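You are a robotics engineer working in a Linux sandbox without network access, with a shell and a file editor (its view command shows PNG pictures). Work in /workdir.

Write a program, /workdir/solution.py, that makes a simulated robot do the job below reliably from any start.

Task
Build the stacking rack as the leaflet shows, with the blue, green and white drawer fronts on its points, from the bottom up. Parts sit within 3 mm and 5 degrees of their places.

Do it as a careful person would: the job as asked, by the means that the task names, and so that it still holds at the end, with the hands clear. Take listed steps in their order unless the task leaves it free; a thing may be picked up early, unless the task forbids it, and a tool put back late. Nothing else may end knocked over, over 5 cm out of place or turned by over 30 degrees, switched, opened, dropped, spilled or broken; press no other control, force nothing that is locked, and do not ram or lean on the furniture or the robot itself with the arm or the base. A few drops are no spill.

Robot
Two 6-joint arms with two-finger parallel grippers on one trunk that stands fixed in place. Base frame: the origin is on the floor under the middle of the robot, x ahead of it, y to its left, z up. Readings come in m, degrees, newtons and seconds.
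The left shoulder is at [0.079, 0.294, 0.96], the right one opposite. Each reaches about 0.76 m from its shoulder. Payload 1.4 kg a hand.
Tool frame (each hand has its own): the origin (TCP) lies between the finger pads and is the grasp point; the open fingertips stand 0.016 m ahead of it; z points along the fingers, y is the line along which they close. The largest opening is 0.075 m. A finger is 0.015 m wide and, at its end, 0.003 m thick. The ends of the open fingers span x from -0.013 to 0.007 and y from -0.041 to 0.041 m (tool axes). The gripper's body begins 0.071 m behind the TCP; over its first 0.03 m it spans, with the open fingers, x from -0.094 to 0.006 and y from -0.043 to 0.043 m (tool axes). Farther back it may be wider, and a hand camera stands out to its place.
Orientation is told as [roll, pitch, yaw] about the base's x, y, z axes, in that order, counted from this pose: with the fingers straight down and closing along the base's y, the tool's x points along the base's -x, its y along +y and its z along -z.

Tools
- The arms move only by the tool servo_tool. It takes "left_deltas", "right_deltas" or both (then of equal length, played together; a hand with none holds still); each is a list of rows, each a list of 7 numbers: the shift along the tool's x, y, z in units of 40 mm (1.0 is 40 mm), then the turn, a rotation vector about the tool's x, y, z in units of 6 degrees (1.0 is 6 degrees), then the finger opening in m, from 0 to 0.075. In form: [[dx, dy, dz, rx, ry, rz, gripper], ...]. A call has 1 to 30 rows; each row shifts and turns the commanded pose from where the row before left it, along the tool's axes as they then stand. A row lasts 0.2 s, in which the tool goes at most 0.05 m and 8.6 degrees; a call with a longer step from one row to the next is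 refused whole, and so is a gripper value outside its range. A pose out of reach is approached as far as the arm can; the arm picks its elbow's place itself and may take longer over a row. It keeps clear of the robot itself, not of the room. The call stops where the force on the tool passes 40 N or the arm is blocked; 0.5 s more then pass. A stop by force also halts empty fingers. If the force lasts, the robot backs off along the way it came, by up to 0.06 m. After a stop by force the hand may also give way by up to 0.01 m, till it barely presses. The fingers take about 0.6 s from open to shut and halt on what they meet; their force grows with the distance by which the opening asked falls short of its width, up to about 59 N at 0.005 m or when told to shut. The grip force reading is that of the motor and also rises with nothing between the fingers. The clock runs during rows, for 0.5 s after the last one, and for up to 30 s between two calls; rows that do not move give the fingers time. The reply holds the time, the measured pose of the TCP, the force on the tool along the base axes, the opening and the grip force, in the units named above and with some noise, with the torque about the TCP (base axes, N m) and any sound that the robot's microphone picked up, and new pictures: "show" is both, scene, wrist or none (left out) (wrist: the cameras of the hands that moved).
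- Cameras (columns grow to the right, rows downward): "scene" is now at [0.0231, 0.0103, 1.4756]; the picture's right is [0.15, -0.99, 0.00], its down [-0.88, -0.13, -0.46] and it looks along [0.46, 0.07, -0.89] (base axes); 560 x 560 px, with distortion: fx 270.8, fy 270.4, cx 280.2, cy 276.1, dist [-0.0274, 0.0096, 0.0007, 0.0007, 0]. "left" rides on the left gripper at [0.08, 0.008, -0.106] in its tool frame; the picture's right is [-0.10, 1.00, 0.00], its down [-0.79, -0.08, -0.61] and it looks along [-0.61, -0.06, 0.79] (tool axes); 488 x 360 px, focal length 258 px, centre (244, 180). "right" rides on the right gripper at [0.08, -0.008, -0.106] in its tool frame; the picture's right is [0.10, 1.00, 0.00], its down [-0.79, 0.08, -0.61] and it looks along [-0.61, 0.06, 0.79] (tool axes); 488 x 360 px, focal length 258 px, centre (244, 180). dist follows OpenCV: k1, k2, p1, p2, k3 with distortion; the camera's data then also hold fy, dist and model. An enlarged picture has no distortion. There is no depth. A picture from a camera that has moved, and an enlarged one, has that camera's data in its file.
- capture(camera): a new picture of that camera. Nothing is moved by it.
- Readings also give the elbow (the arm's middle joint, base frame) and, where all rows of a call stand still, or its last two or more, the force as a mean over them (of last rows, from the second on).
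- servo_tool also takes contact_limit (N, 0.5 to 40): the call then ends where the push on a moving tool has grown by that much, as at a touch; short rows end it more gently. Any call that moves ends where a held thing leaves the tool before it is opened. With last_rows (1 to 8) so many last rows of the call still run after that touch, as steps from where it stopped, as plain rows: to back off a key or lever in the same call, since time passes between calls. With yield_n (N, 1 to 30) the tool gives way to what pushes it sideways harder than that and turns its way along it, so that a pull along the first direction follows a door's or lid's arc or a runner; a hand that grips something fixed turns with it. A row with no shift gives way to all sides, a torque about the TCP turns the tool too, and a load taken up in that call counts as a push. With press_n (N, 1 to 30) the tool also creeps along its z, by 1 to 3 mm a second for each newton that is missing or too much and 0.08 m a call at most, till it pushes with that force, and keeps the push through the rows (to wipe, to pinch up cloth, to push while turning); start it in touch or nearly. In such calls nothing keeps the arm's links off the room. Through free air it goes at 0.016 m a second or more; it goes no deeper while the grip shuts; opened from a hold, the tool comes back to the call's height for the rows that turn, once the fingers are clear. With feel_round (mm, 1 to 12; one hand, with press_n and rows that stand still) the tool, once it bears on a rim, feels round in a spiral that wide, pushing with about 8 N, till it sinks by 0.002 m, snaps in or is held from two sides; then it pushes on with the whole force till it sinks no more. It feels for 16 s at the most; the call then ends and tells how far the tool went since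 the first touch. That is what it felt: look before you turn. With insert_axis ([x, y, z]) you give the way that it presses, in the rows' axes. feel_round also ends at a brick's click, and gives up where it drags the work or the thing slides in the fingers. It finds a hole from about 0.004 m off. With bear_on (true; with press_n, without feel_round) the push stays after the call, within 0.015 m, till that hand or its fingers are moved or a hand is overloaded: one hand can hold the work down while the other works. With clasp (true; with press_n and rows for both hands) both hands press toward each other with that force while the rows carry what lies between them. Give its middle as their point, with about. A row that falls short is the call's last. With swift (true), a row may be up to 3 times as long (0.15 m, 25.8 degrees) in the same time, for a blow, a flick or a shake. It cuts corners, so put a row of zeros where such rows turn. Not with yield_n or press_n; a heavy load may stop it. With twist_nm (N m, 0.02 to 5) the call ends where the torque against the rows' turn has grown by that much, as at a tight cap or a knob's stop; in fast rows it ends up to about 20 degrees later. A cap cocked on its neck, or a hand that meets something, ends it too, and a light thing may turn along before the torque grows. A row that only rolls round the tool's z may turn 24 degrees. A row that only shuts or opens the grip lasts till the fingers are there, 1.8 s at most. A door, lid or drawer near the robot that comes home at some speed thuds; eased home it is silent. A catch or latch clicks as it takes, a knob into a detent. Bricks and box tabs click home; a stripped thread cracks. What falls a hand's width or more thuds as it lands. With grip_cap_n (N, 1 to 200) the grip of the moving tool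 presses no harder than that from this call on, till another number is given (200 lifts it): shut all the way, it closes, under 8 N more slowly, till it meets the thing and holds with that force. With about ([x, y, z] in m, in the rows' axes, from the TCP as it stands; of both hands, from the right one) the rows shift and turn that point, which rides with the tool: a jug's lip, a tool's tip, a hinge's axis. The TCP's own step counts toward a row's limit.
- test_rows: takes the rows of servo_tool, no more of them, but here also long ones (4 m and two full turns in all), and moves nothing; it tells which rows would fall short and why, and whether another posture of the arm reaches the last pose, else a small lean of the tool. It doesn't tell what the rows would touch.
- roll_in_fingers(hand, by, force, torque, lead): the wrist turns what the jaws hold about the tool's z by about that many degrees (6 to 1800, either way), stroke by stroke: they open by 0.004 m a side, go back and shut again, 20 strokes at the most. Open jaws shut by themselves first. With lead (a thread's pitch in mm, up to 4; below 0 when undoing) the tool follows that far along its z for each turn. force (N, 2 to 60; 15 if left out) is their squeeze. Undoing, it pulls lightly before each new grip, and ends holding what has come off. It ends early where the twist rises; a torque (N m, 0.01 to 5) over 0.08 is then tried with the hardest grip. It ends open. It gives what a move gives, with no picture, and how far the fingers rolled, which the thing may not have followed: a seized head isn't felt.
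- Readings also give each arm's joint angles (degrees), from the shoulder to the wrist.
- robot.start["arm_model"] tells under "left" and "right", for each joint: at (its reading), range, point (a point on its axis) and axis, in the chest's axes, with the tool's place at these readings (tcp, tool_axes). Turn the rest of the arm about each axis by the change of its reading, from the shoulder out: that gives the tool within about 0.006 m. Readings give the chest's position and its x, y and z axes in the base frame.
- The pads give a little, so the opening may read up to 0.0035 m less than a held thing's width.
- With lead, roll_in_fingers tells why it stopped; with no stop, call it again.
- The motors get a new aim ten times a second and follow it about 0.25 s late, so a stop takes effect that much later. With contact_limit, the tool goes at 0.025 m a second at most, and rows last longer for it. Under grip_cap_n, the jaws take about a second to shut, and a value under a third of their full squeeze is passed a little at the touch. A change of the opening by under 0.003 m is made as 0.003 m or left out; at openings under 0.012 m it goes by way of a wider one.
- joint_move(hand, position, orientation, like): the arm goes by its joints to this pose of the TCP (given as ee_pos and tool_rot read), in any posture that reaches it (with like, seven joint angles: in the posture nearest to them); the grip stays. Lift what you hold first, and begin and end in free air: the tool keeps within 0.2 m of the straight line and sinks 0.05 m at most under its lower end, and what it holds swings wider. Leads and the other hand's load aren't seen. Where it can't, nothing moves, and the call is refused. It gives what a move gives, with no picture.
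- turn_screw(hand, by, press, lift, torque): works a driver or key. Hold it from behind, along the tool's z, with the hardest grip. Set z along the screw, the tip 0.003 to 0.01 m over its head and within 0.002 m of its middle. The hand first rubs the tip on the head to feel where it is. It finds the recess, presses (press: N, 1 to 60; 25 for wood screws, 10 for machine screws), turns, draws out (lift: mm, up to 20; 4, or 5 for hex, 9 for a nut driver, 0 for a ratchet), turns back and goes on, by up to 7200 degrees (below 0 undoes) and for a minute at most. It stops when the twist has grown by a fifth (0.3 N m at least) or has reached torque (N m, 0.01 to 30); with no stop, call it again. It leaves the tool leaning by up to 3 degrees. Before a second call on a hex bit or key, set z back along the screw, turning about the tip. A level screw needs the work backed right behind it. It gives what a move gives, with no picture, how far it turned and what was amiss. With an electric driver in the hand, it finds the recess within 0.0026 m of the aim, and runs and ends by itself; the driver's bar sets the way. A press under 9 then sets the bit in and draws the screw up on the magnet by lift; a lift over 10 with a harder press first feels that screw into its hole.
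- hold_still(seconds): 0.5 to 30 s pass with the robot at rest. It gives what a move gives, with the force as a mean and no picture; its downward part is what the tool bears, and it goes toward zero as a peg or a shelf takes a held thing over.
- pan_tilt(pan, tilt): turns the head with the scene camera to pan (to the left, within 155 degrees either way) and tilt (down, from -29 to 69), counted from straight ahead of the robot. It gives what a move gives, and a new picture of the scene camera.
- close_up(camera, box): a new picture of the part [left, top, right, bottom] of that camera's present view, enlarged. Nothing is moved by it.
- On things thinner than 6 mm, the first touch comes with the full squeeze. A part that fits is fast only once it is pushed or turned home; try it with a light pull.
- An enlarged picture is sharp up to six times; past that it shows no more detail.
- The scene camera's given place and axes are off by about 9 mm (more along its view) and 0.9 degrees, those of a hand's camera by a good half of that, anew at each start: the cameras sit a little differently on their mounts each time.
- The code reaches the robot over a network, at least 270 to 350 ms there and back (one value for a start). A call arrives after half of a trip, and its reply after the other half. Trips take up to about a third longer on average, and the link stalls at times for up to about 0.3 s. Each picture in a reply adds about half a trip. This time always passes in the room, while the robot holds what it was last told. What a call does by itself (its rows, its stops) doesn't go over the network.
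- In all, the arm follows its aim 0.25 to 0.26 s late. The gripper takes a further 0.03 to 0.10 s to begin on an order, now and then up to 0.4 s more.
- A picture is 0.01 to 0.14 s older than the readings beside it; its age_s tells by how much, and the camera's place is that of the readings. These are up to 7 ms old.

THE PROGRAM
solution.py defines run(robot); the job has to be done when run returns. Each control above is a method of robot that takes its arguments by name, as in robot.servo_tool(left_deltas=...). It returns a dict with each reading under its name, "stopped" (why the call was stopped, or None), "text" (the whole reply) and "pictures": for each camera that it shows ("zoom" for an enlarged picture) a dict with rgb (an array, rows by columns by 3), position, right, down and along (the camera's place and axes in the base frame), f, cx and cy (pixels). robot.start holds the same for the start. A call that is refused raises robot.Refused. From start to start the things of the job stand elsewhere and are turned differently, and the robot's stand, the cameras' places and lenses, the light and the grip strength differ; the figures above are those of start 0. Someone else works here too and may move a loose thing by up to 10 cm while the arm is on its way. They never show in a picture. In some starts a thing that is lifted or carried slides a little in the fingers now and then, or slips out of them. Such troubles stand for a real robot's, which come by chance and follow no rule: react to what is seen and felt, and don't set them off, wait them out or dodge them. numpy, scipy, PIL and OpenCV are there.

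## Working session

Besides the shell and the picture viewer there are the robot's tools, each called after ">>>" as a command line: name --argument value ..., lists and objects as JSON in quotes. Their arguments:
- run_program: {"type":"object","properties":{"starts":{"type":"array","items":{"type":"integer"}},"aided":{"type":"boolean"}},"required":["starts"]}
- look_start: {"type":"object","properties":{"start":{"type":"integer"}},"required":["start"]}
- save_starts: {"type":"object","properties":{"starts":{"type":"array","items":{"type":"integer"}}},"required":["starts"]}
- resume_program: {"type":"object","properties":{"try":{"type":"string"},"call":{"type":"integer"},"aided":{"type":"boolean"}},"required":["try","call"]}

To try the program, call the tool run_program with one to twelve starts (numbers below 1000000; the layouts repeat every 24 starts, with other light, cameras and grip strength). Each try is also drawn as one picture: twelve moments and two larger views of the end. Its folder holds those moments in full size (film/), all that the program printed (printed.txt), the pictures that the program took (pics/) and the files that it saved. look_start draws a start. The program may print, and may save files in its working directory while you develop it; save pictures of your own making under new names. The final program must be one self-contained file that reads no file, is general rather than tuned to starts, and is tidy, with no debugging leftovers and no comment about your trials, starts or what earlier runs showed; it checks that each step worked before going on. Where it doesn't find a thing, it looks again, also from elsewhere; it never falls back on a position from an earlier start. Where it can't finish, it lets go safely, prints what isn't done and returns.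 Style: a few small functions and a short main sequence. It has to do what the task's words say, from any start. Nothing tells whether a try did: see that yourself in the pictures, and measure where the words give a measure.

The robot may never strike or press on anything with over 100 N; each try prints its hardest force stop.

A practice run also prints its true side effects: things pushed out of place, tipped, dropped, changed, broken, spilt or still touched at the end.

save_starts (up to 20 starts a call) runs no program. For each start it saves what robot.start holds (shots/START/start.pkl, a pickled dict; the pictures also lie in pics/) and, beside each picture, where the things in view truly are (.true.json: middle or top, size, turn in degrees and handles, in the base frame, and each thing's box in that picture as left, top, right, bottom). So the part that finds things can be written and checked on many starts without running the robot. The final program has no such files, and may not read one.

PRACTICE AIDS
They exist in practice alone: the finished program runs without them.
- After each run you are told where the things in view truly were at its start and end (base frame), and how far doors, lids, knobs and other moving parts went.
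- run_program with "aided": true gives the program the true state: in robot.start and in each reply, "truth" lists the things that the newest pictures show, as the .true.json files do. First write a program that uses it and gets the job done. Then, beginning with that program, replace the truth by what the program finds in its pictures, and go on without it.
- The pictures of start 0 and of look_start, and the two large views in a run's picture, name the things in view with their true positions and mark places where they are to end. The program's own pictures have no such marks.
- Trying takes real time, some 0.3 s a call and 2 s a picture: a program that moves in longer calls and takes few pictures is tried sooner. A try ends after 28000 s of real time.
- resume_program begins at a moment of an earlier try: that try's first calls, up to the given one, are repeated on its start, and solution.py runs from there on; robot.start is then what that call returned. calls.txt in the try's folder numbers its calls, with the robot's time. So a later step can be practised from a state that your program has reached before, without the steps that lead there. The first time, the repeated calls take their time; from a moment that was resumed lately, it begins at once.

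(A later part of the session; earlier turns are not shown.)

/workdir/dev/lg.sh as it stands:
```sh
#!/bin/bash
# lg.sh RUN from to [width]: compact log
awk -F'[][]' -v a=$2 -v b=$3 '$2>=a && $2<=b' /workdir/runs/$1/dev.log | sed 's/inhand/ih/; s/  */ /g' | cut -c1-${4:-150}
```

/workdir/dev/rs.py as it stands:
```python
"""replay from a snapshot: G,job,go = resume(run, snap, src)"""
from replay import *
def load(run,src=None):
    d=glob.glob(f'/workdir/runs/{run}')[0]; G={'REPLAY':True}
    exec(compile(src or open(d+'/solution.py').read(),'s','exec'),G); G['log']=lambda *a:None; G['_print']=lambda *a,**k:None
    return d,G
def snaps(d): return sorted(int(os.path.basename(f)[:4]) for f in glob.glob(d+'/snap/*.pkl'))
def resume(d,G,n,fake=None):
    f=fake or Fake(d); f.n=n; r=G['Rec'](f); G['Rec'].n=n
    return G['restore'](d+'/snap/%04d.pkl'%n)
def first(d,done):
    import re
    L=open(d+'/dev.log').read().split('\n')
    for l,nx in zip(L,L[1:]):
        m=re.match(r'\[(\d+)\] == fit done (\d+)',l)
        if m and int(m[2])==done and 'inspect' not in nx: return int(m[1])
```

```bash
cd /workdir; cat src/j_job.py
```

```text
# ---------------------------------------------------------------- the job

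# Postures for learning an arm's errors: turn aside, distance, height, pitch, side tilt, roll.
SIGHTS = [(0, 0.30, 0.24, 0, 0, 0), (-20, 0.38, 0.19, 10, 15, 45), (20, 0.38, 0.19, 10, -15, -45),
          (0, 0.48, 0.17, 25, 0, 0), (0, 0.28, 0.15, 20, 0, 0)]
SURE = 0.7          # the share of a part's edges that has to match for it to be surely in its place
HANDY = 1.2         # the cost of the hardest seat, up to which the base stands well


class Job:
    """Decides what to do next. Each move's method does one thing, and gives True once nothing is left to do."""

    def __init__(self, robot):
        self.robot, self.world, self.head = robot, World(), None
        self.arms = [Arm(robot, self.world, side) for side in ('left', 'right')]
        self.base, self.site = self.world.base, None
        self.groups = leaflet()
        self.steps = list(dict.fromkeys(step for group in self.groups for step in group))
        self.random, self.failed, self.failures, self.sought = np.random.default_rng(0), False, 0, 0

    # Looking

    def park(self, *but):
        for arm in self.arms:
            if arm not in but and np.abs(arm.q - arm.home).max() > 8 * DEG:
                arm.travel(arm.home)

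    def head_view(self):
        self.park()
        picture = mosaic(self.robot, 'scene', (0, 185, 370), (90, 275), 190, 190)
        self.head = self.head or Frame(self.world.belief, None, camera_pose(picture), spread(9, 9, 15, 1, 1, 1))
        return View(picture, self.head)

    def proof(self):
        """The weight of evidence that a find needs; after failures, less will do."""
        return 12 - 3 * self.failures

    def survey(self, latest=()):
        """Checks the loose and the latest fitted parts with the head, and seeks those that are not in their places."""
        world, view = self.world, self.head_view()
        doubts = {part: part.doubt(4 * UNSURE) for part in world.loose() if part.parent is self.base}
        doubts.update({part: part.doubt(RAISED) for part in latest if not part.slides()})
        shares = world.observe(view, doubts=doubts, limit=2)
        if shares.get(self.base, 1) < SURE:
            detect_rack(world, view)
            shares = world.observe(view, doubts=doubts, limit=2)
        shares.update({part: 0 for part in world.loose() if world.mirage(part.pose())})
        unsure = [part for part in (*world.loose(), *latest) if shares.get(part, 1) < SURE]
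        for part in unsure:
            part.found = False
        detect(world, view, self.proof(), rivals=shares)
        for part in unsure:
            part.found = part.found or shares[part] > 0.4
            part.step = part.step if part.found else None
        for part in world.parts:
            part.misses = 0
        if len(world.missing()) > self.sought:
            self.seek()
        self.sought = len(world.missing())

    def sight(self, arm, ahead, distance, height, pitch, tilt=0, roll=0):
        """Takes the hand to a place over the table, and takes a picture there."""
        pose = (shift(*arm.linkage.hub[:2], self.world.table.pose()[2, 3] + height) @ turn(2, ahead)
                @ shift(distance) @ turn(1, np.pi - pitch * DEG) @ turn(0, tilt * DEG) @ turn(2, roll * DEG))
        self.park(arm)
        return approach(arm, pose, 0)

    def prepare(self):
        """Maps the table, and looks at the parts from several postures, which tells the arms' and cameras' errors."""
        world = self.world
        self.robot.pan_tilt(pan=12, tilt=57)
        view = self.head_view()
        take_stock(world, view, [name for name in LOOKS if name != 'post'])
        if not world.known():
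            raise Trouble('no parts are to be seen')
        for _ in range(3):
            map_table(world, view)
            take_stock(world, view, LOOKS)
        for arm in self.arms[::-1]:
            places = np.array([part.pose()[:2, 3] for part in world.known()]) - arm.linkage.hub[:2]
            ahead = bearing((places / norm(places)[:, None] ** 4).sum(0))
            for aside, *posture in SIGHTS:
                arm.look(self.sight(arm, ahead + aside * DEG, *posture), limit=0.7)
        if world.missing():
            self.seek()
        return True

    def seek(self):
        """Looks for the missing parts from elsewhere, with the hands' cameras."""
        postures = (0.36, 0.29, -15, 0), (0.46, 0.3, 10, 110), (0.36, 0.29, 15, 0)
        for arm, ahead, (distance, height, pitch, roll) in itertools.product(self.arms, (35, 0, -35), postures):
            if self.world.missing():
                aside, roll = self.random.uniform(-1, 1, 2) * (12, roll)
                with contextlib.suppress(Trouble):
                    self.sight(arm, (ahead + aside) * DEG, distance, height, pitch, roll=roll)
                    view = View(mosaic(self.robot, arm.side, (0, 240), (0, 130), 248, 183), arm.camera)
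                    self.world.observe(view, arm.fingers(), limit=0.7)
                    detect(self.world, view, self.proof(), arm.fingers())

    # Weighing the choices

    def scene(self, part, keep=()):
        """Everything but the part; loose parts can be put aside unless they are to be kept."""
        movable = self.world.loose(part, *keep)
        return Scene(self.world, [other.planned() for other in self.world.known(part, *movable)], movable)

    def rack_pose(self):
        return self.base.pose() if self.site is None else self.site

    def rack(self, last):
        """The rack as it will stand when that step's turn has come."""
        earlier = self.steps[:self.steps.index(last)]
        return [(self.base.shape, self.rack_pose()), *((SHAPES[step.kind], self.rack_pose() @ step.seat) for step in earlier)]

    def last_step(self, part):
        return [step for step in self.steps if step.name == part.name][-1]

    def picks(self, part, scene, grips=None):
        """The costs of taking the part; after failures they are shuffled a little, so that other ways get tried."""
        costs = grip_costs(self.arms, grips or grips_for(part), part.pose(), scene, taking=True)
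        return costs + 0.6 * min(self.failures, 4) * self.random.random(costs.shape)

    def seat_costs(self, step, scene):
        grips, descent = GRIPS[step.kind], step.descent
        return grip_costs(self.arms, grips, shift(z=descent.drop) @ self.rack_pose() @ step.seat, scene,
                          useful=[np.where(grips.blind, np.inf, 0)] * 2, rise=descent.rise, gape=descent.gape)

    def next_use(self, step):
        """How a part for the step will be taken up: the grips, their costs at the seat, and the rack by then."""
        seats = self.seat_costs(step, Scene(self.world, self.rack(step)))
        return GRIPS[step.kind], np.minimum(seats.min(1, keepdims=True), ASIDE + 2), self.rack(step)

    def find_spot(self, part, grips, picks, avoid=NO_BALLS, use=None):
        """The best place on the table for the part: the cost of getting it there and onward, the pose, the hold."""
        next_grips, next_costs, rack = use or self.next_use(self.last_step(part))
        others = [other.placed() for other in self.world.known(part)]
        now, later = Scene(self.world, others), Scene(self.world, others + rack)

        def onward(spot, scene):
            if spot[2, 2] < 0.5:
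                return grip_costs(self.arms, FALLEN[part.kind], spot, scene, taking=True) + RELAY
            return grip_costs(self.arms, next_grips, spot, scene, taking=True) + next_costs

        def costs(spot, tilt, now=None, later=None):
            there = picks + grip_costs(self.arms, grips, spot @ tilt, now, useful=picks.min(1)).min(-2, keepdims=True)
            return there + onward(spot, later).min() if np.isfinite(there.min()) else there

        best = np.inf, None, None
        for let, rest in grips.rests or [(np.eye(4), np.eye(4))]:
            tilt, (spots, gaps) = invert(rest) @ let, free_spots(self.world, part.shape, rest, later.fixed, avoid, self.random)
            risks = 3 * np.exp(-gaps / 0.015) + 2 * np.exp(-self.world.inland[cells(spots[:, :3, 3])] / 0.04)
            rough = risks + [costs(spot, tilt).min() for spot in spots]
            for i in np.argsort(rough)[:60]:
                if rough[i] < best[0] - 0.4:
                    hold = Hold(self.arms, grips, costs(spots[i], tilt, now, later) + risks[i])
                    best = min(best, (hold.cost, spots[i] @ tilt, hold), key=lambda option: option[0])
        return best

    def ways_to_pull(self, rail, scene):
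        """Ways in which the rail can be pulled toward an arm: cost, arm, point, way, and the ground that it sweeps."""
        for arm, point in itertools.product(self.arms, np.outer(POINTS, X[:2]) * MM):
            out = (rail.pose() @ shift(*point))[:2, 3] - arm.linkage.hub[:2]
            for aside, length in itertools.product(range(-90, 91, 30), (0.05, 0.1, 0.16)) if norm(out) < 0.85 else ():
                way = -length * turn(2, bearing(out) + aside * DEG)[:3, 0]
                poses = np.array([trail(rail.pose(), point, way, slowness)[2::2] for slowness in (0.11, 0.3)])
                swept = ground(rail.shape, poses.reshape(-1, 4, 4), 10 * MM)
                cost = scene.ground_cost(swept) + 5 * length + abs(aside) / 90
                if np.isfinite(cost):
                    cost += np.mean([min(grip_costs(self.arms, GRIPS['rail'], pose, scene, True).min(), 3 * ASIDE)
                                     for pose in poses[:, -1]])
                    yield cost, arm, point, way, swept

    def plan_pull(self, rail, scene):
        """The best way to rake a rail into reach with a tie."""
        best = Pull(np.inf)
        if rail.kind != 'rail' or rail.tipped():
            return best
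        ways = sorted(self.ways_to_pull(rail, scene), key=lambda option: option[0])
        for tie in (part for part in self.world.loose() if part.kind == 'tie'):
            around = self.scene(tie, [rail])
            picks, relay = self.picks(tie, around, RAKES), self.picks(tie, around).min() + RELAY
            rest = Scene(self.world, scene.placed, [part for part in scene.movable if part is not tie])
            for cost, arm, point, way, swept in ways:
                ahead = bearing((rail.pose() @ shift(*point))[:2, 3] - arm.linkage.hub[:2])
                for heading in ahead + np.array([0, -25, 25]) * DEG if cost + min(picks.min(), relay) < best.cost else ():
                    ties = shift(*np.outer(way, np.linspace(0, 1, 5))) @ hook_pose(rail.pose(), point, heading)
                    held = place_balls(ties, tie.shape.ground + [0, 0, 0, 3 * MM]).reshape(-1, 4)
                    hooks = grip_costs(self.arms, RAKES, ties, rest)[:, :, :1].max(0)
                    hooks[1 - self.arms.index(arm)] = np.inf
                    hold = Hold(self.arms, RAKES, hooks + np.minimum(picks, relay) + cost + rest.ground_cost(held))
                    if hold.cost < best.cost:
                        use = None if (hooks + picks).min() <= hooks.min() + relay else (RAKES, hooks, [])
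                        space = np.r_[swept, held, hold.space(ties @ hold.turn)]
                        best = Pull(hold.cost, rail, point, heading, way, tie, hold, space, use)
        return best

    def plan_site(self):
        """The best way to pull the base by a pin to where its seats are in easy reach: cost, path, hold, space."""
        start, scene, grips = self.base.pose(), self.scene(self.base), GRIPS['base']
        ways = np.outer(np.geomspace(0.03, 0.3, 10), turn(2, np.arange(0, 360, 15) * DEG)[:, :3, 0]).reshape(-1, 3)
        picks, best = self.picks(self.base, scene), (np.inf,)
        for pin in np.array(PINS) * MM:
            at_pin = np.where(norm((grips.turns[:, None] @ grips.poses)[..., :2, 3] - pin) < MM, picks, np.inf)
            paths = trail(start, pin, ways, 0.22)
            costs = np.array([scene.ground_cost(ground(self.base.shape, path[1:], 14 * MM)) for path in paths]) / 2
            free = np.isfinite(costs)
            sites = self.site_costs(paths[free, -2:]).max(1)
            costs[free] += 8 * norm(ways[free]) + 2 * sites + 2 * (sites > HANDY)
            for i in np.argsort(costs)[:30]:
                if costs[i] + at_pin.min() < best[0] - 0.2:
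                    along = grip_costs(self.arms, grips, paths[i, 2::3], scene, useful=at_pin.min(1)).max(0)
                    hold = Hold(self.arms, grips, costs[i] + at_pin + along)
                    if hold.cost < best[0]:
                        space = np.r_[hold.space(paths[i]), ground(self.base.shape, paths[i, 1:], 14 * MM)]
                        best = hold.cost, paths[i], hold, space
        return best

    def site_costs(self, sites):
        """How awkward the hardest of the top seats is, for each pose of the base; failing all else, nearer is better."""
        worst = 0
        for step in self.steps[-5:]:
            grips = GRIPS[step.kind]
            easy = np.where((grips.costs < 1.5) & ~grips.blind, 0, np.inf)
            costs = grip_costs(self.arms[:1], grips, sites @ step.seat, useful=[easy], rise=step.descent.above + 8 * MM)
            worst = np.maximum(worst, (costs + grips.costs).min((-3, -2, -1)))
        return np.minimum(worst, 15 * norm(sites[..., :2, 3] - self.arms[0].linkage.hub[:2]))

    # Moves

    def clear(self, scene, space, keep, avoid=NO_BALLS):
        """Puts aside one of the parts that stand in the space. Gives True if there was none."""
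        blockers = scene.blockers(space)
        if blockers:
            part = min(blockers, key=lambda part: self.picks(part, self.scene(part, keep)).min())
            self.put_aside(part, keep, np.r_[avoid, space])
        return not blockers

    def put_aside(self, part, keep=(), avoid=NO_BALLS, use=None):
        scene = self.scene(part, keep)
        picks = self.picks(part, scene)
        if not np.isfinite(picks.min()):
            return self.free([part], keep, avoid)
        cost, spot, hold = self.find_spot(part, grips_for(part), picks, avoid, use)
        if not np.isfinite(cost):
            raise Trouble(f'there is no room to put the {part.name} aside')
        if self.clear(scene, hold.entry_space(part.pose()), (*keep, part), avoid):
            self.park(hold.arm)
            take(hold, part)
            set_down(hold.arm, spot)

    def lay_down(self, arm, avoid=NO_BALLS):
        """Puts what the arm holds on the best free spot."""
        part = arm.held
        row = invert(part.local), np.eye(4)[None], arm.width, arm.width, 0.0, False
        picks = np.where([[[other is arm]] for other in self.arms], 0, np.inf)
        cost, spot, _ = self.find_spot(part, Grips(part.kind, len(arm.grips.turns), [row], arm.grips.rests), picks, avoid)
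        if not np.isfinite(cost):
            raise Trouble(f'there is no room to put the {part.name} down')
        set_down(arm, spot)

    def free(self, parts, keep=(), avoid=NO_BALLS):
        """Works on one of some parts that cannot be gripped as they lie. On the rack, the front may have to give way."""
        plate, group = self.world.plate(), next(group for group in self.groups if not all(map(Step.done, group)))
        if plate.step in group and any(part.parent is self.base for part in parts):
            plate.step = None
            return
        plan = min((self.plan_pull(part, self.scene(part, keep)) for part in parts), key=lambda plan: plan.cost)
        if not np.isfinite(plan.cost):
            raise Trouble(f'a {parts[0].name} is out of reach')
        self.rake(plan, (*keep, plan.rail), avoid)

    def rake(self, plan, keep, avoid):
        """Pulls a rail nearer with a tie for a hook, once the tie lies right and nothing is in the way."""
        arm, tie = plan.hold.arm, plan.tie
        if plan.use:
            return self.put_aside(tie, keep, np.r_[avoid, plan.space], plan.use)
        if self.clear(self.scene(tie, keep), np.r_[plan.space, plan.hold.entry_space(tie.pose())], (*keep, tie), avoid):
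            self.park(arm)
            take(plan.hold, tie)
            pull(arm, plan.rail, plan.point, plan.heading, plan.way)
            self.lay_down(arm, np.r_[avoid, plan.space])

    def move_base(self):
        """Slides the base to where the arm reaches all of its seats."""
        self.site = None
        if not self.base.found:
            self.seek()
        if not self.base.found:
            raise Trouble('the base is not to be seen')
        if self.site_costs(self.base.pose()) < HANDY + 0.3:
            return True
        plan = self.plan_site()
        if not np.isfinite(plan[0]):
            raise Trouble('the base cannot be brought into reach')
        _, path, hold, space = plan
        self.site = path[-1]
        if self.clear(self.scene(self.base), space, ()):
            self.park(hold.arm)
            drag(hold, self.base, path)

    def last_scene(self, part):
        return Scene(self.world, self.rack(self.last_step(part)))

    def hemmed(self, part):
        """Whether the rack will make the part hard to grip by the time of its last turn."""
        return grip_costs(self.arms, GRIPS[part.kind], part.pose(), self.last_scene(part), taking=True).min() > TIGHT

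    def rescue(self):
        """Moves a part away that the growing rack would cut off."""
        for part in self.world.loose():
            if not part.laid and self.hemmed(part) and self.plan_pull(part, self.last_scene(part)).cost > 2 * ASIDE:
                return self.put_aside(part)
        return True

    def fit(self, group):
        """Works toward the group's next step: its front first, then the farthest."""
        left = [step for step in group if not step.done()]
        if not left:
            return self.inspect(group)
        if any(step.kind == 'front' and step.done() and not step.sits() for step in group):
            self.inspect(group[:1])
            return False
        if any(self.settle(part, step) for step in left for part in self.world.loose() if part.name == step.name):
            return False
        far = {step: norm((self.base.pose() @ step.seat)[:2, 3] - self.arms[0].linkage.hub[:2]) for step in left}
        step = max(left, key=lambda step: (step.kind == 'front', far[step]))
        strays = [part for part in self.world.loose() if part.parent is self.base or part.tipped()]
        for part in strays:
            if part.name != step.name:
                return self.put_aside(part)
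        stock = strays or [part for part in self.world.loose() if part.name == step.name]
        if not stock:
            self.seek()
            raise Trouble(f'a {step.name} was not to be seen')
        grips, options = GRIPS[step.kind], []
        for part in stock:
            scene = self.scene(part)
            picks, seats = self.picks(part, scene, grips), self.seat_costs(step, scene)
            if not np.isfinite(seats.min()):
                raise Trouble(f'the seat for a {step.name} is out of reach')
            hold = Hold(self.arms, grips, picks + seats.min(1, keepdims=True))
            pick = (self.picks(part, scene) if part.tipped() else picks).min()
            cost = min(hold.cost, pick + RELAY) - 2 * self.hemmed(part)
            options.append((cost, part, scene, hold, Hold(self.arms, grips, hold.only(seats)), pick))
        cost, part, scene, hold, seated, pick = min(options, key=lambda option: option[0])
        if not np.isfinite(cost):
            return self.free(stock)
        if hold.cost > pick + RELAY:
            return self.put_aside(part, use=self.next_use(step))
        seat = shift(z=step.descent.drop) @ self.base.pose() @ step.seat
        space = np.r_[hold.entry_space(part.pose()), seated.space(seat, step.descent.gape), ground(part.shape, seat[None], 0)]
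        if self.clear(scene, space, (part,)):
            self.park(hold.arm)
            take(hold, part)
            self.mount(hold.arm, step)

    def mount(self, arm, step):
        """Puts the held part on the rack."""
        part = arm.held
        self.world.belief.loosen(self.base, spread(0.4, 0.4, 0, 0, 0, 0.15))
        release(arm, self.base, put(arm, self.base, step.seat, step.descent), step.descent)
        step.tries, step.presses = step.tries + 1, 0
        if not self.accept(part, step):
            raise Trouble(f'the {part.name} does not sit right')
        self.failures = 0

    def nearest_seat(self, part, step):
        seats = self.base.pose() @ step.seat @ GRIPS[step.kind].turns
        return seats[norm((seats - part.pose())[:, :3, 0]).argmin()]

    def accept(self, part, step):
        """Counts the part as fitted if it sits right."""
        seat = self.nearest_seat(part, step)
        aside, height = misfit(part, seat)
        if aside < 5 * MM and -6 * MM < height < 2.5 * MM and not part.tipped():
            step.part, part.step = part, step
            if step.descent.pinned:
                part.attach(self.base, seat, PINNED, seat)
        return step.done()

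    def settle(self, part, step):
        """Attends to a loose part on the step's pins, which may sit right after all or need a push. Gives True if so."""
        if not (step.descent.pinned and part.parent is self.base and not step.done()):
            return False
        if self.accept(part, step):
            return True
        seat = self.nearest_seat(part, step)
        aside, height = misfit(part, seat)
        if part.kind == 'post' or step.presses > 1 or aside > 3 * MM or not 0 < height < step.descent.above - 8 * MM:
            return False
        hold = Hold(self.arms, PRESSES, self.picks(part, self.scene(part, self.world.parts), PRESSES))
        step.presses += 1
        if np.isfinite(hold.cost):
            self.park(hold.arm)
            press(hold, part, seat)
        return True

    def inspect(self, group):
        """Measures the group's parts with the head. One that is off its seat counts as loose again."""
        for step in group:
            self.world.belief.loosen(step.part, RESTING * (step.kind == 'front'))
        self.survey([step.part for step in group])
        for step in group:
            if not step.sits():
                step.part.step, step.tries = None, step.tries + step.descent.pinned
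        return all(step.done() for step in group)

    def recover(self):
        """Frees the hands after a move that failed."""
        for arm in self.arms:
            if arm.held:
                arm.grip(0.0)
            if arm.held and arm.width < 5 * MM:
                arm.held.attach(self.world.table, arm.held.pose(), UNPLACED, np.eye(4))
                arm.held.found, arm.held = False, None
            if np.abs(arm.q - arm.home).max() > 8 * DEG:
                arm.rise(0.04)
            if arm.held:
                self.lay_down(arm)

    def repeat(self, move, *arguments):
        """Makes the move until nothing is left for it to do; after a failure it frees the hands and looks again."""
        self.failures = 0
        for _ in range(40):
            try:
                if self.failed:
                    self.recover()
                if self.head and (self.failed or any(part.lost() for part in self.world.parts)):
                    self.survey()
                self.failed = False
                if move(*arguments):
                    return
            except (Trouble, self.robot.Refused) as trouble:
                print(f'Trouble: {trouble}.')
                self.failed, self.failures = True, self.failures + 1
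                if self.failures > 10:
                    break
        raise Trouble('the work makes no headway')

    def build(self):
        if not any(step.done() for step in self.steps):
            self.repeat(self.move_base)
        for group in self.groups:
            if not all(step.done() for step in group):
                if group is not self.groups[0]:
                    with contextlib.suppress(Trouble):
                        self.repeat(self.rescue)
                self.repeat(self.fit, group)

    def finish(self):
        """Frees the hands, draws them back, and tells what is not done."""
        if any(arm.held for arm in self.arms):
            with contextlib.suppress(Trouble, self.robot.Refused):
                self.recover()
        with contextlib.suppress(Trouble, self.robot.Refused):
            for arm in self.arms:
                if arm.held:
                    let_go(arm)
            self.park()
        left = [step.name for step in self.steps if not step.done()]
        print('Not fitted: ' + ', '.join(left) + '.' if left else 'The rack is built.')


def run(robot):
    job = Job(robot)
    try:
        job.repeat(job.prepare)
        job.build()
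    except Trouble as trouble:
        print(f'Giving up: {trouble}.')
    finally:
        job.finish()
```

```bash
cd /workdir/dev; ./lg.sh '029*219' 0 40 220; cat ../runs/029_start219/printed.txt | head -20; ls ../runs/029_start219
```

```text
[11] see cam13.2mm/4.81 ra6:0.63 ra8:0.82 ra7:0.78 ra10:0.75 po16:0.75 po18:0.75 po15:0.78 po13:0.76 ra9:0.84 ti5:0.92 po14:0.79
[13] see cam18.6mm/1.03 po17:0.73 po12:0.75 po18:0.70 po14:0.65 po19:0.73 po16:0.68 ra8:0.86
[15] see cam3.8mm/1.41 ra9:0.65 ti5:0.85 ra10:0.84 ti4:0.00 ra7:0.98
[17] see cam2.0mm/0.46 ra6:0.73 ra8:0.70 ra7:0.65 po17:0.55 po19:0.62 po14:0.68 po12:0.74 ra9:0.80 po16:0.66 ti4:0.18
[19] see cam8.7mm/1.67 ra10:0.93 ra9:0.71 ra7:0.87 ra6:0.89 po13:0.63 po15:0.77 po18:0.40 po16:0.78 po14:0.74 ra8:0.68 ti5:0.97 po12:0.70 po17:0.01
[22] see cam20.5mm/3.03 ra6:0.52 ra8:0.66 ra10:0.94 ra9:0.77 po15:0.73 ti4:0.82 ra7:0.48 ti5:0.95 po13:0.76
[24] see cam15.9mm/1.33 ra7:0.85 ra6:0.79 ra10:0.91 po15:0.85 po14:0.56 po12:0.85 ra9:0.87 po17:0.23 po13:0.85 po19:0.85 ra8:0.93 po16:0.42
[24] !! Trouble: the left arm has no clear path.
[25] == survey done 0
[33] see cam4.0mm/0.12 ti4:0.89 ra6:0.76 ra8:0.74 ti5:0.91 ra9:0.65 ra10:0.77 ra7:0.76 bl1:0.62 gr2:0.76 wh3:0.75 po13:0.76 po15:0.78 po17:0.73 po14:0.77 po18:0.75 po16:0.77 po19:0.76 po12:0.73
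[33] >> ADOPT ra11 0.72/29 table [0.38 0.06 0.74] tilt 0
[33] == seek done 0
[39] see cam2.9mm/2.50 gr2:0.68 bl1:0.76 wh3:0.75
[24] the left arm has no clear path.
numpy/lib/_nanfunctions_impl.py:1406: RuntimeWarning: All-NaN slice encountered
  return _nanquantile_unchecked(
numpy/lib/_nanfunctions_impl.py:1214: RuntimeWarning: Mean of empty slice
  return np.nanmean(a, axis, out=out, keepdims=keepdims)
[426] Giving up: the work makes no headway.
[428] Not fitted: rail, rail, blue front, post, post, post, post, rail, rail
calls.pkl
calls.txt
dev.log
film
film.png
pics
printed.txt
solution.py
```

```bash
cd /workdir; cat src/f_survey.py src/e_world.py
```

```text
# ---------------------------------------------------------------- finding things from above

WOOD, STEEL = (0.55, -0.07, 0.05), (0.55, -0.47, -0.01)
UNPLACED = spread(20, 20, 0.1, 0.05, 0.05, 5)
FLAT, LEANING = spread(4, 4, 0.1, 0.05, 0.05, 3), spread(6, 6, 6, 14, 8, 5)
# Tint against the table (light, red over blue, green); length, width and height of that face; poses.
LOOKS = {
    'blue front': [((-0.05, -0.89, -0.03), (240, 90, 18), [np.eye(4)])],
    'green front': [((0.52, -0.38, 0.10), (240, 90, 18), [np.eye(4)])],
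    'white front': [((0.90, -0.42, 0.01), (240, 90, 18), [np.eye(4)])],
    'base': [(WOOD, (230, 176, 20), [np.eye(4)])],
    'tie': [((0.28, 0.40, -0.16), (200, 25, 12), [np.eye(4), *TIPPED['tie']])],
    'rail': [(WOOD, (158, 26, 12), [np.eye(4), *TIPPED['rail']])],
    'post': [(STEEL, (20, 20, 62), [np.eye(4)]), (STEEL, (62, 18, 14), TIPPED['post'])],
}


def top_view(view, height):
    """The picture laid on a level plane, as tints against the table; NaN outside the picture."""
    local = apply(invert(view.camera.pose()), np.dstack([GRID, np.full(GRID.shape[:2], height)]).reshape(-1, 3))
    pixels = view.project(local).reshape(GRID.shape).astype(np.float32)
    light = np.log(cv2.remap(cv2.GaussianBlur(view.rgb, (0, 0), 0.8), pixels, None, cv2.INTER_LINEAR) + np.float32(1))
    tints = light @ np.array([[1 / 3, 1, -0.5], [1 / 3, 0, 1], [1 / 3, -1, -0.5]], np.float32)
    tints[~view.shows(pixels)] = np.nan
    middle = tints[(np.abs(GRID - [0.55, 0.15]) < [0.25, 0.55]).all(-1)]
    return tints - np.nanmedian(middle[middle[:, 1] >= np.nanpercentile(middle[:, 1], 25)], 0)


def likeness(tints, tint):
    """How near the tints are to a part's; steel varies much in brightness."""
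    tolerance = np.float32([0.36 if tint is STEEL else 0.22, 0.16, 0.06])
    return np.nan_to_num(np.exp(-norm((tints - np.float32(tint)) / tolerance) ** 4 / 4))


def patches(likely, length, width):
    """Places and headings at which a patch of that size stands out, the clearest first."""
    half = np.array([length, width]) * MM / 2 / CELL
    steps = np.arange(-int(norm(half + 3)), int(norm(half + 3)) + 1)
    offsets = np.stack(np.meshgrid(steps, steps, indexing='ij'), -1)
    best, headings = np.zeros_like(likely), np.zeros_like(likely)
    for heading in np.arange(0, 180, 4 if length > width else 180) * DEG:
        beyond = np.abs(offsets @ turn(2, heading)[:2, :2]) - half
        beyond = beyond.max(-1) if length > width else norm(offsets) - half[0]
        inside, rim = beyond < 0, (beyond > 0.8) & (beyond < 3)
        score = cv2.filter2D(likely, -1, (inside / inside.sum() - rim / rim.sum()).astype(np.float32))
        headings[score > best] = heading
        best = np.maximum(best, score)
    while best.max() > 0.3:
        cell = np.unravel_index(best.argmax(), best.shape)
        place = shift(*GRID[cell]) @ turn(2, headings[cell])
        yield place
        best[(np.abs((GRID - GRID[cell]) @ place[:2, :2]) < np.maximum(half * CELL * 0.8, 0.012)).all(-1)] = 0


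class Sighting:
    """A shape's pose in a picture, the share of its edges that match, and the weight of that evidence."""

    def __init__(self, pose, share=0.0, count=1, flat=False, on_table=False):
        self.pose, self.share, self.flat, self.on_table = pose, share, flat, on_table
        self.weight = (share - 0.65 + 0.08 * on_table) * count


class Search:
    """Looks in one picture for parts of one name whose places are not known."""

    def __init__(self, world, view, name, balls=NO_BALLS):
        self.world, self.view, self.name, self.balls = world, view, name, balls
        self.shape, self.eye = SHAPES[name.split()[-1]], view.camera.pose()[:3, 3]

    def outline(self, pose):
        solids = Solids([(self.shape, pose), *map(Part.placed, self.world.known())])
        return self.view.outline(self.shape, pose, solids, self.balls)

    def claimed(self):
        """Which pixels lie on the edges of the rack."""
        mask, solids = np.zeros(self.view.size[::-1], np.uint8), self.world.solids()
        for part in self.world.known(*self.world.loose()):
            points, tangents = self.view.outline(*part.placed(), solids, self.balls)
            ends = points[:, None] + tangents[:, None] * [[-2.5 * MM], [2.5 * MM]]
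            pixels = self.view.project(apply(invert(self.view.camera.pose()) @ part.pose(), ends))
            cv2.polylines(mask, list(np.round(pixels).astype(np.int32)), False, 1, 3)
        return mask > 0

    def rested(self, pose, reach):
        """The pose, slid along the line of sight till it bears on both sides of its middle; None if it can't."""
        poses = shift(*np.outer(unit(pose[:3, 3] - self.eye), sorted(np.arange(-reach, reach + MM, 3 * MM), key=abs))) @ pose
        points, solid = self.shape.edges[:, :3], self.shape.solids[0]
        world = apply(poses, points)
        gaps = np.minimum(world[..., 2] - self.world.table.pose()[2, 3], self.world.solids().distance(world, 0.03))
        gaps -= np.abs(self.shape.edges[:, 12]) * (pose[2, 2] < 0.9)
        half = (points - solid[:3])[:, solid[3:6].argmax() * (pose[2, 2] < 0.9)] > 0
        bears = np.maximum(gaps[:, half].min(1), gaps[:, ~half].min(1)) < 12 * MM
        return next(iter(poses[bears & (gaps.min(1) > -2.5 * MM)]), None)

    def flat(self, place, rest):
        """Fits the shape as lying level at about that place."""
        pose, outline = place @ rest, self.outline(place @ rest)
        if len(outline[0]) < 30:
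            return Sighting(pose)
        from_place, from_table = (adjoint(invert(pose) @ axes) for axes in (place, self.world.table.pose()))
        cov = from_place @ FLAT @ from_place.T
        camera = from_table @ self.world.relation(self.view, self.world.table)[1] @ from_table.T
        share, step = self.view.fit(pose, *outline, cov + camera, cov)[:2]
        pose = place @ from_step(adjoint(rest) @ step * [1, 1, 0, 0, 0, 1]) @ rest
        return Sighting(pose, share, len(outline[0]), True, place[2, 3] < self.world.table.pose()[2, 3] + MM)

    def leaning(self, place, rest):
        """Fits the shape as resting anyhow on other things. The rack's own edges are no evidence for it."""
        pose = place @ rest
        for cov in (LEANING, LEANING / 4):
            points, tangents = self.outline(pose)
            u, v = np.round(self.view.project(apply(invert(self.view.camera.pose()) @ pose, points))).astype(int).T
            own = ~self.claimed[v, u]
            if own.sum() < 30:
                return Sighting(pose)
            from_place = adjoint(invert(pose) @ place)
            share, step = self.view.fit(pose, points[own], tangents[own], *[from_place @ cov @ from_place.T] * 2)[:2]
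            pose = pose @ from_step(step)
        rested = self.rested(pose, 24 * MM) if share > 0.65 else None
        return Sighting(pose) if rested is None else Sighting(rested, share, own.sum())

    def anyhow(self, place, rests):
        """The likeliest of all the ways in which a fallen part may lie at the place."""
        level = [self.flat(place, rest) for rest in rests if rest[2, 2] > -0.9]
        level = [seen for seen in level if seen.on_table or seen.share > 0.65 and self.rested(seen.pose, 0) is not None]
        return max([*level, *(self.leaning(place, rest) for rest in rests)], key=lambda seen: seen.weight)

    def unexplained(self, middle, alike):
        """Whether a part may be there: in nothing, behind nothing, and not just one of those alike that is farther off."""
        solids, alike = self.world.solids(), Solids(part.placed() for part in self.world.known() if part.name in alike)
        ray = middle + np.outer(np.arange(0, 0.3, 3 * MM), unit(middle - self.eye))
        first = (solids.distance(ray, 0.01) < 0).argmax()
        return (solids.distance(middle, 0.01) > 0 and alike.distance(ray[first], 0.01) > 0
                and self.world.leeway[cells(middle)] > 0.03 and not solids.hide(self.eye, middle + 6 * MM * Z))

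    def sightings(self, level=0.0, fallen=None):
        """The parts at that level, found by colour and confirmed by their edges.

        They stand upright, unless the pose is given from which one may have fallen.
        """
        world, floor = self.world, self.world.table.pose() @ shift(z=level)
        region = (world.inland > 0) & (world.leeway > 0.03)
        if level and fallen is not None:
            region = (np.abs((GRID - world.base.pose()[:2, 3]) @ world.base.pose()[:2, :2]) < [0.22, 0.19]).all(-1)
        for tint, (length, width, height), rests in LOOKS[self.name][:1 if fallen is None else None]:
            likely = likeness(top_view(self.view, floor[2, 3] + height * MM), tint) * region
            places = (floor @ place for place in itertools.islice(patches(likely, length, width), 24))
            places = (place for place in places if self.unexplained(apply(place, np.outer(0.7 * height * MM, Z)),
                                                                    ['rail', 'base'] if tint is WOOD else [self.name]))
            for place in places if fallen is None else [*places, shift(z=level) @ world.levelled(fallen)]:
                seen = self.flat(place, rests[0]) if fallen is None else self.anyhow(place, rests)
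                if (seen.share > 0.65 and not world.mirage(seen.pose)
                        and self.unexplained(apply(seen.pose, self.shape.solids[:1, :3]), [self.name])):
                    yield seen

    def adopt(self, part, seen):
        """Takes the part to be lying where it was sighted."""
        world = self.world
        part.attach(world.table if seen.on_table else world.base, seen.pose, UNPLACED if seen.flat else LEANING, upright(seen.pose))
        part.found, part.step, part.misses, part.laid = True, None, 0, False
        if seen.flat:
            world.align(self.view, part, self.view.outline(*part.placed(), world.solids(), self.balls), near=True)


def take_stock(world, view, names):
    """Seeks the missing parts of those names as they were laid out: upright on the table."""
    for search in (Search(world, view, name) for name in names):
        for part, seen in zip([part for part in world.missing() if part.name == search.name], search.sightings()):
            search.adopt(part, seen)


def detect(world, view, least, balls=NO_BALLS, rivals=()):
    """Seeks each missing part anywhere. A find needs the least weight, and a better share than its rival old pose."""
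    for part in sorted(world.missing(), key=lambda part: bool(part.step)):
        search = Search(world, view, part.name, balls)
        finds = [search.sightings(level, part.pose()) for level in world.levels()] if world.base.found else [search.sightings()]
        finds = [seen for seen in itertools.chain(*finds) if seen.weight > least and seen.share > dict(rivals).get(part, 0) + 0.08]
        if finds:
            search.adopt(part, max(finds, key=lambda seen: seen.weight))


def lies_otherwise(world, view, part, share, balls):
    """Whether a close view shows a long part to lean or to lie on another face; if so, that is adopted."""
    if share > 0.8 or not (part.kind in ('rail', 'tie') or part.tipped()):
        return False
    search = Search(world, view, part.name, balls)
    middle = part.pose() @ shift(*part.shape.solids[0, :3]) @ turn(1, np.pi / 2 * (part.kind == 'post'))
    place = shift(z=max(middle[2, 3] - world.table.pose()[2, 3] - 16 * MM, 0)) @ world.levelled(middle)
    part.found = False
    seen = search.anyhow(place, LOOKS[part.name][-1][2])
    part.found = True
    if seen.share < max(0.7, share + 0.12) or seen.pose[:, 2] @ part.pose()[:, 2] > np.cos(5 * DEG):
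        return False
    search.adopt(part, seen)
    return True


def detect_rack(world, view):
    """Seeks a rack that is no longer in its place, by its topmost plate."""
    base, plate = world.base, world.plate()
    rack = [base, *(part for part in world.known() if part.parent is base)]
    lift = invert(base.pose()) @ plate.pose()
    for part in rack:
        part.found = False
    for seen in itertools.islice(Search(world, view, plate.name).sightings(lift[2, 3]), 1):
        pose = seen.pose @ turn(2, np.pi * (seen.pose[:, 0] @ plate.pose()[:, 0] < 0)) @ shift(z=-lift[2, 3])
        base.attach(world.table, pose, UNPLACED / 100, pose)
    for part in rack:
        part.found = True


def first_line(mask):
    """The straight line on which most rows of the mask begin."""
    rows = np.flatnonzero(mask.any(1))[::3]
    return np.poly1d(siegelslopes(mask[rows].argmax(1), rows)[:2])


def map_table(world, view):
    """Maps how far each spot is from the table's edges and from tall things that are not parts."""
    top = world.table.pose()[2, 3]
    light, red, green = np.moveaxis(np.nan_to_num(top_view(view, top), nan=9), -1, 0)
    bare = (np.abs(light + 0.1) < 0.45) & (np.abs(red) < 0.2) & (np.abs(green) < 0.08)
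    points = np.dstack([GRID, np.full(GRID.shape[:2], top + MM)]).reshape(-1, 3)
    covered = world.solids().hide(view.camera.pose()[:3, 3], points).reshape(bare.shape)
    usual = bare | (cv2.dilate(covered.astype(np.uint8), np.ones((7, 7))) > 0)
    wide = cv2.morphologyEx(cv2.medianBlur(usual.astype(np.uint8), 5), cv2.MORPH_OPEN, np.ones((25, 25)))
    labels = cv2.connectedComponents(wide)[1]
    wide = labels == np.bincount(labels[covered], minlength=1).argmax()
    rows = slice(cells(np.array([0.7, 0]))[0])
    row, column = np.indices(wide.shape)
    table = ((row > first_line(wide.T)(column)) & (column > first_line(wide[rows])(row))
             & (column[:, ::-1] > first_line(wide[rows, ::-1])(row))).astype(np.uint8)
    strange = cv2.morphologyEx(cv2.medianBlur(table & ~usual, 5), cv2.MORPH_OPEN, np.ones((13, 13)))
    world.inland = cv2.distanceTransform(table, cv2.DIST_L2, 5) * CELL
    world.leeway = cv2.distanceTransform(1 - strange, cv2.DIST_L2, 5).clip(0, 100) * CELL


def mosaic(robot, camera, columns, rows, width, height):
    """One sharp picture, pieced together from enlarged pictures of the boxes at those columns and rows."""
    tiles = [robot.close_up(camera=camera, box=[u, v, u + width, v + height])['pictures']['zoom']
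             for v in rows for u in columns]
    f, middle = tiles[1]['f'], np.array([900.0, 600.0])
    rgb = np.zeros((1200, 1800, 3), np.uint8)
    for tile in tiles:
        scale = f / tile['f']
        warp = np.c_[scale * np.eye(2), middle - 0.5 - scale * (np.array([tile['cx'], tile['cy']]) - 0.5)]
        cv2.warpAffine(tile['rgb'], warp, rgb.shape[1::-1], rgb, cv2.INTER_LINEAR, cv2.BORDER_TRANSPARENT)
    left, top, width, height = cv2.boundingRect(rgb.max(2))
    return dict(tiles[1], rgb=rgb[top:top + height, left:left + width], cx=middle[0] - left, cy=middle[1] - top)


def camera_pose(picture):
    pose = shift(*picture['position'])
    pose[:3, :3] = Rotation.from_matrix(np.stack([picture[key] for key in ('right', 'down', 'along')], 1)).as_matrix()
    return pose


# ---------------------------------------------------------------- the table and what is on it

FRONTS = ['blue front', 'green front', 'white front']
STOCK = ['base', *FRONTS, *['tie'] * 2, *['rail'] * 6, *['post'] * 8]
NO_BALLS = np.zeros((0, 4))
BRUSHED = spread(1.8, 1.8, 0, 0, 0, 0.8)
DRIFT = np.diag((np.array([0.15, 0.15, 0.2, 0.25, 0.25, 0.25]) * DEG) ** 2)     # of the joints' errors with posture
SHOULDERS = np.array([[0.06, -0.3, 0.96], [0.06, 0.3, 0.96]])
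CELL = 3 * MM
GRID = np.stack(np.meshgrid(np.arange(0.12, 0.98, CELL), np.arange(-0.75, 1.1, CELL), indexing='ij'), -1)


def cells(points):
    """Index of the grid cells under the points."""
    index = np.round((points[..., :2] - GRID[0, 0]) / CELL).astype(int)
    return tuple(np.moveaxis(np.clip(index, 0, np.array(GRID.shape[:2]) - 1), -1, 0))


class World:
    """The parts, and the work of keeping their poses in step with the pictures."""

    def __init__(self):
        self.belief = Belief()
        self.table = Frame(self.belief, None, shift(z=0.74), spread(0, 0, 10, 0, 0, 0))
        self.parts = [Part(self.table, name) for name in STOCK]
        self.base = self.parts[0]
        self.inland = self.leeway = np.ones(GRID.shape[:2], np.float32)
        self.vacant = []

    def known(self, *but):
        return [part for part in self.parts if part.found and part not in but]

    def missing(self):
        return [part for part in self.parts if not part.found]

    def loose(self, *but):
        return [part for part in self.known(self.base, *but) if not part.step]

    def plate(self):
        """The rack's topmost plate: the base, or a front on it."""
        fronts = [part for part in self.known() if part.kind == 'front' and part.parent is self.base]
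        return max((part for part in fronts if norm(part.local[:2, 3]) < 0.02),
                   key=lambda part: part.local[2, 3], default=self.base)

    def levels(self):
        """Heights at which a fallen part may lie: the table's, and the rack's three topmost."""
        tops = {round(part.step.seat[2, 3] + 2 * part.shape.solids[0, 5], 3) for part in self.known() if part.step}
        return [0.0, *sorted({20 * MM, *tops})[-3:]]

    def levelled(self, pose):
        """The pose, laid flat on the table."""
        return self.table.pose() @ shift(*pose[:2, 3]) @ turn(2, bearing(pose[:, 0]))

    def mirage(self, pose):
        """Whether a part has been looked for there in vain, again and again."""
        return sum(norm((pose - place)[:2, 3]) < 0.015 for place in self.vacant) > 2

    def solids(self, *but):
        return Solids(part.placed() for part in self.known(*but))

    def clearance(self, balls, solids):
        """The gap around each ball: to the table, the solids, tall strange things and the robot's own body."""
        centres, radii = balls[..., :3], balls[..., 3]
        height = centres[..., 2] - self.table.pose()[2, 3]
        strange = np.hypot(self.leeway[cells(centres)] - 8 * MM, np.maximum(height - 0.35, 0))
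        body = norm(centres - np.clip(centres, *SHOULDERS)) - 0.105
        return np.min([height, strange, body, solids.distance(centres, 0.07)], 0) - radii

    def brush(self, balls):
        """Allows for a small shift of each part that the balls may have touched."""
        for part in filter(Part.slides, self.known(self.base)):
            if (Solids([part.placed()]).distance(balls[:, :3], 0.07) - balls[:, 3]).min() < 1.5 * MM:
                self.belief.loosen(part, part.doubt(BRUSHED))

    def relation(self, view, part):
        """Jacobian and covariance of the part's pose as the camera sees it."""
        jacobian = adjoint(invert(part.pose())) @ (part.jacobian() - view.camera.jacobian())
        return jacobian, jacobian @ self.belief.cov @ jacobian.T

    def register(self, view, outlines, unknown, doubt):
        """Aligns the given parts roughly, all at once. If that goes badly, the unknown may be off by the doubt."""
        if sum(len(points) for points, _ in outlines.values()) < 40:
            return
        lead = min(outlines, key=lambda part: np.trace(self.relation(view, part)[1][:3, :3]))
        moves = {part: invert(lead.pose()) @ part.pose() for part in outlines}
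        points = np.concatenate([apply(moves[part], outlines[part][0]) for part in outlines])
        tangents = np.concatenate([outlines[part][1] @ moves[part][:3, :3].T for part in outlines])
        every = 1 + len(points) // 400
        outline = lead.pose(), points[::every], tangents[::every]
        jacobian, cov = self.relation(view, lead)
        share, step = view.fit(*outline, cov, cov)[:2]
        if share < 0.8 and doubt.any():
            cov = cov + jacobian[:, unknown.slot] @ doubt @ jacobian[:, unknown.slot].T
            wide = view.fit(*outline, cov, cov)
            if wide[0] > max(share + 0.05, 0.55):
                self.belief.loosen(unknown, doubt)
                step = wide[1]
        slopes = view.linearise(*outline)[2]
        gram = np.einsum('ijk,ijl->kl', slopes, slopes) / len(slopes)
        self.belief.fuse(jacobian, gram, gram @ step)

    def align(self, view, part, outline, doubt=None, near=False):
        """Fits one part; if that goes badly, it is sought as far off as the doubt. Gives the share that matched."""
        jacobian, cov = self.relation(view, part)
        share, _, information, pull = view.fit(part.pose(), *outline, cov, spread(2, 2, 2, 1, 1, 1) if near else cov)
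        if doubt is None and not near and part.slides() and part is not self.base and len(outline[0]) >= 40:
            doubt = part.doubt(3 * BRUSHED)
        if doubt is not None and share < 0.88:
            wide = view.fit(part.pose(), *outline, cov + doubt, cov + doubt)
            if wide[0] > max(share + 0.08, 0.55):
                self.belief.loosen(part, doubt)
                share, _, information, pull = wide
        if share > 0.4:
            self.belief.fuse(jacobian, information, pull)
        return share

    def observe(self, view, balls=NO_BALLS, doubts=(), limit=0.5):
        """Updates everything from one picture. Gives the matched share of each part in sight."""
        def outlines(parts):
            solids = self.solids()
            drawn = {part: view.outline(*part.placed(), solids, balls) for part in parts}
            return {part: outline for part, outline in drawn.items() if len(outline[0]) >= 14}

        near = [part for part in self.known() if norm((part.pose() - view.camera.pose())[:3, 3]) < limit]
        resting = outlines(part for part in near if part.parent in (self.table, self.base))
        rack = {part: outline for part, outline in resting.items() if part is self.base or not part.slides()}
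        arm = view.camera.parent
        self.register(view, resting, *(arm.drift, 8 * DRIFT) if arm else (view.camera, 0 * DRIFT))
        self.register(view, rack, self.base, 3 * BRUSHED)
        seen = outlines(near)
        order = sorted(seen, key=lambda part: (part in doubts, -len(seen[part][0])))
        shares = {part: self.align(view, part, seen[part], dict(doubts).get(part)) for part in order}
        for part, share in shares.items():
            part.misses = 0 if share > 0.45 else part.misses + (share < 0.3 and len(seen[part][0]) >= 40)
        return shares
```

```bash
cd /workdir/dev; cat heads.py | head -50; cat t6.py; ls ../runs/029_start219/pics | head -20; head -30 ../runs/029_start219/calls.txt | cut -c1-200
```

```text
"""heads.py RUN:n[:x,y] ...: head mosaics with overlay, cut out about a place"""
from rs import *
ims=[];lab=[]
for a in sys.argv[1:]:
    run,n,*at=a.split(':'); n=int(n); d,G=load(run); f=Fake(d)
    n=next(i for i in range(n,len(f.calls)) if all(f.calls[i-k][0]=='close_up' and f.calls[i-k][1]['camera']=='scene' for k in range(6)))
    job=G['restore'](d+'/snap/%04d.pkl'%min(snaps(d),key=lambda s:abs(s-n-.1))); f.n=n-6
    view=G['View'](G['mosaic'](f,'scene',(0,185,370),(90,275),190,190),job.head); z=float(os.environ.get('HZ',1.2)); W,H=eval(os.environ.get('WH','(210,160)'))
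    o=overlay(G,job.world,view,G['NO_BALLS'],z,{}) if not os.environ.get('RAW') else np.array(Image.fromarray(view.rgb).resize(tuple((view.size*z).astype(int)),Image.BICUBIC))
    p=np.array([*eval(at[0]),.76]) if at else job.base.pose()[:3,3]+[0,0,.05]
    u,v=(view.project(G['apply'](G['invert'](view.camera.pose()),p[None]))[0]*z).astype(int)
    o=np.pad(o,((H,H),(W,W),(0,0))); ims.append(o[v:v+2*H,u:u+2*W]); lab.append(a[-16:])
mont(ims,'/workdir/v/a.png',min(len(ims),int(os.environ.get('COLS',3))),1,lab)
from rs import *
src=source()+open('hooks.py').read()
for d in sorted(glob.glob('/workdir/runs/'+sys.argv[1])):
    d,G=load(os.path.basename(d),src); f=Fake(d); job=G['Job'](f); w=job.world; t0=time.time()
    f.pan_tilt(pan=12,tilt=57); f.n=next(i for i,c in enumerate(f.calls) if c[0]=='close_up')-1; job.park=lambda *a:None
    view=job.head_view(); G['take_stock'](w,view,[n for n in G['LOOKS'] if n!='post'])
    for _ in range(3): G['map_table'](w,view); G['take_stock'](w,view,G['LOOKS'])
    print(d[-3:],[p.name for p in w.missing()],'%.0fs'%(time.time()-t0),end=' | ')
000_left.json
000_left.png
000_right.json
000_right.png
000_scene.json
000_scene.png
001_scene.json
001_scene.png
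005_zoom.json
005_zoom.png
006_zoom.json
006_zoom.png
007_zoom.json
007_zoom.png
009_zoom.json
009_zoom.png
010_zoom.json
010_zoom.png
011_zoom.json
011_zoom.png
1 1.2 s pan_tilt
2 6.3 s servo_tool
3 10.2 s servo_tool
4 10.5 s close_up
5 11.0 s close_up
6 11.5 s close_up
7 12.0 s close_up
8 12.6 s close_up
9 13.1 s close_up
10 26.7 s servo_tool
11 27.8 s servo_tool
12 31.7 s servo_tool
13 32.7 s servo_tool
14 38.5 s servo_tool
15 39.6 s servo_tool
16 43.5 s servo_tool
17 44.6 s servo_tool
18 47.6 s servo_tool
19 48.7 s servo_tool
20 54.4 s servo_tool
21 59.5 s servo_tool
22 60.5 s servo_tool
23 65.2 s servo_tool
24 66.3 s servo_tool
25 69.1 s servo_tool
26 76.1 s servo_tool
27 77.6 s servo_tool
28 78.0 s close_up
29 78.5 s close_up
30 79.1 s close_up
```

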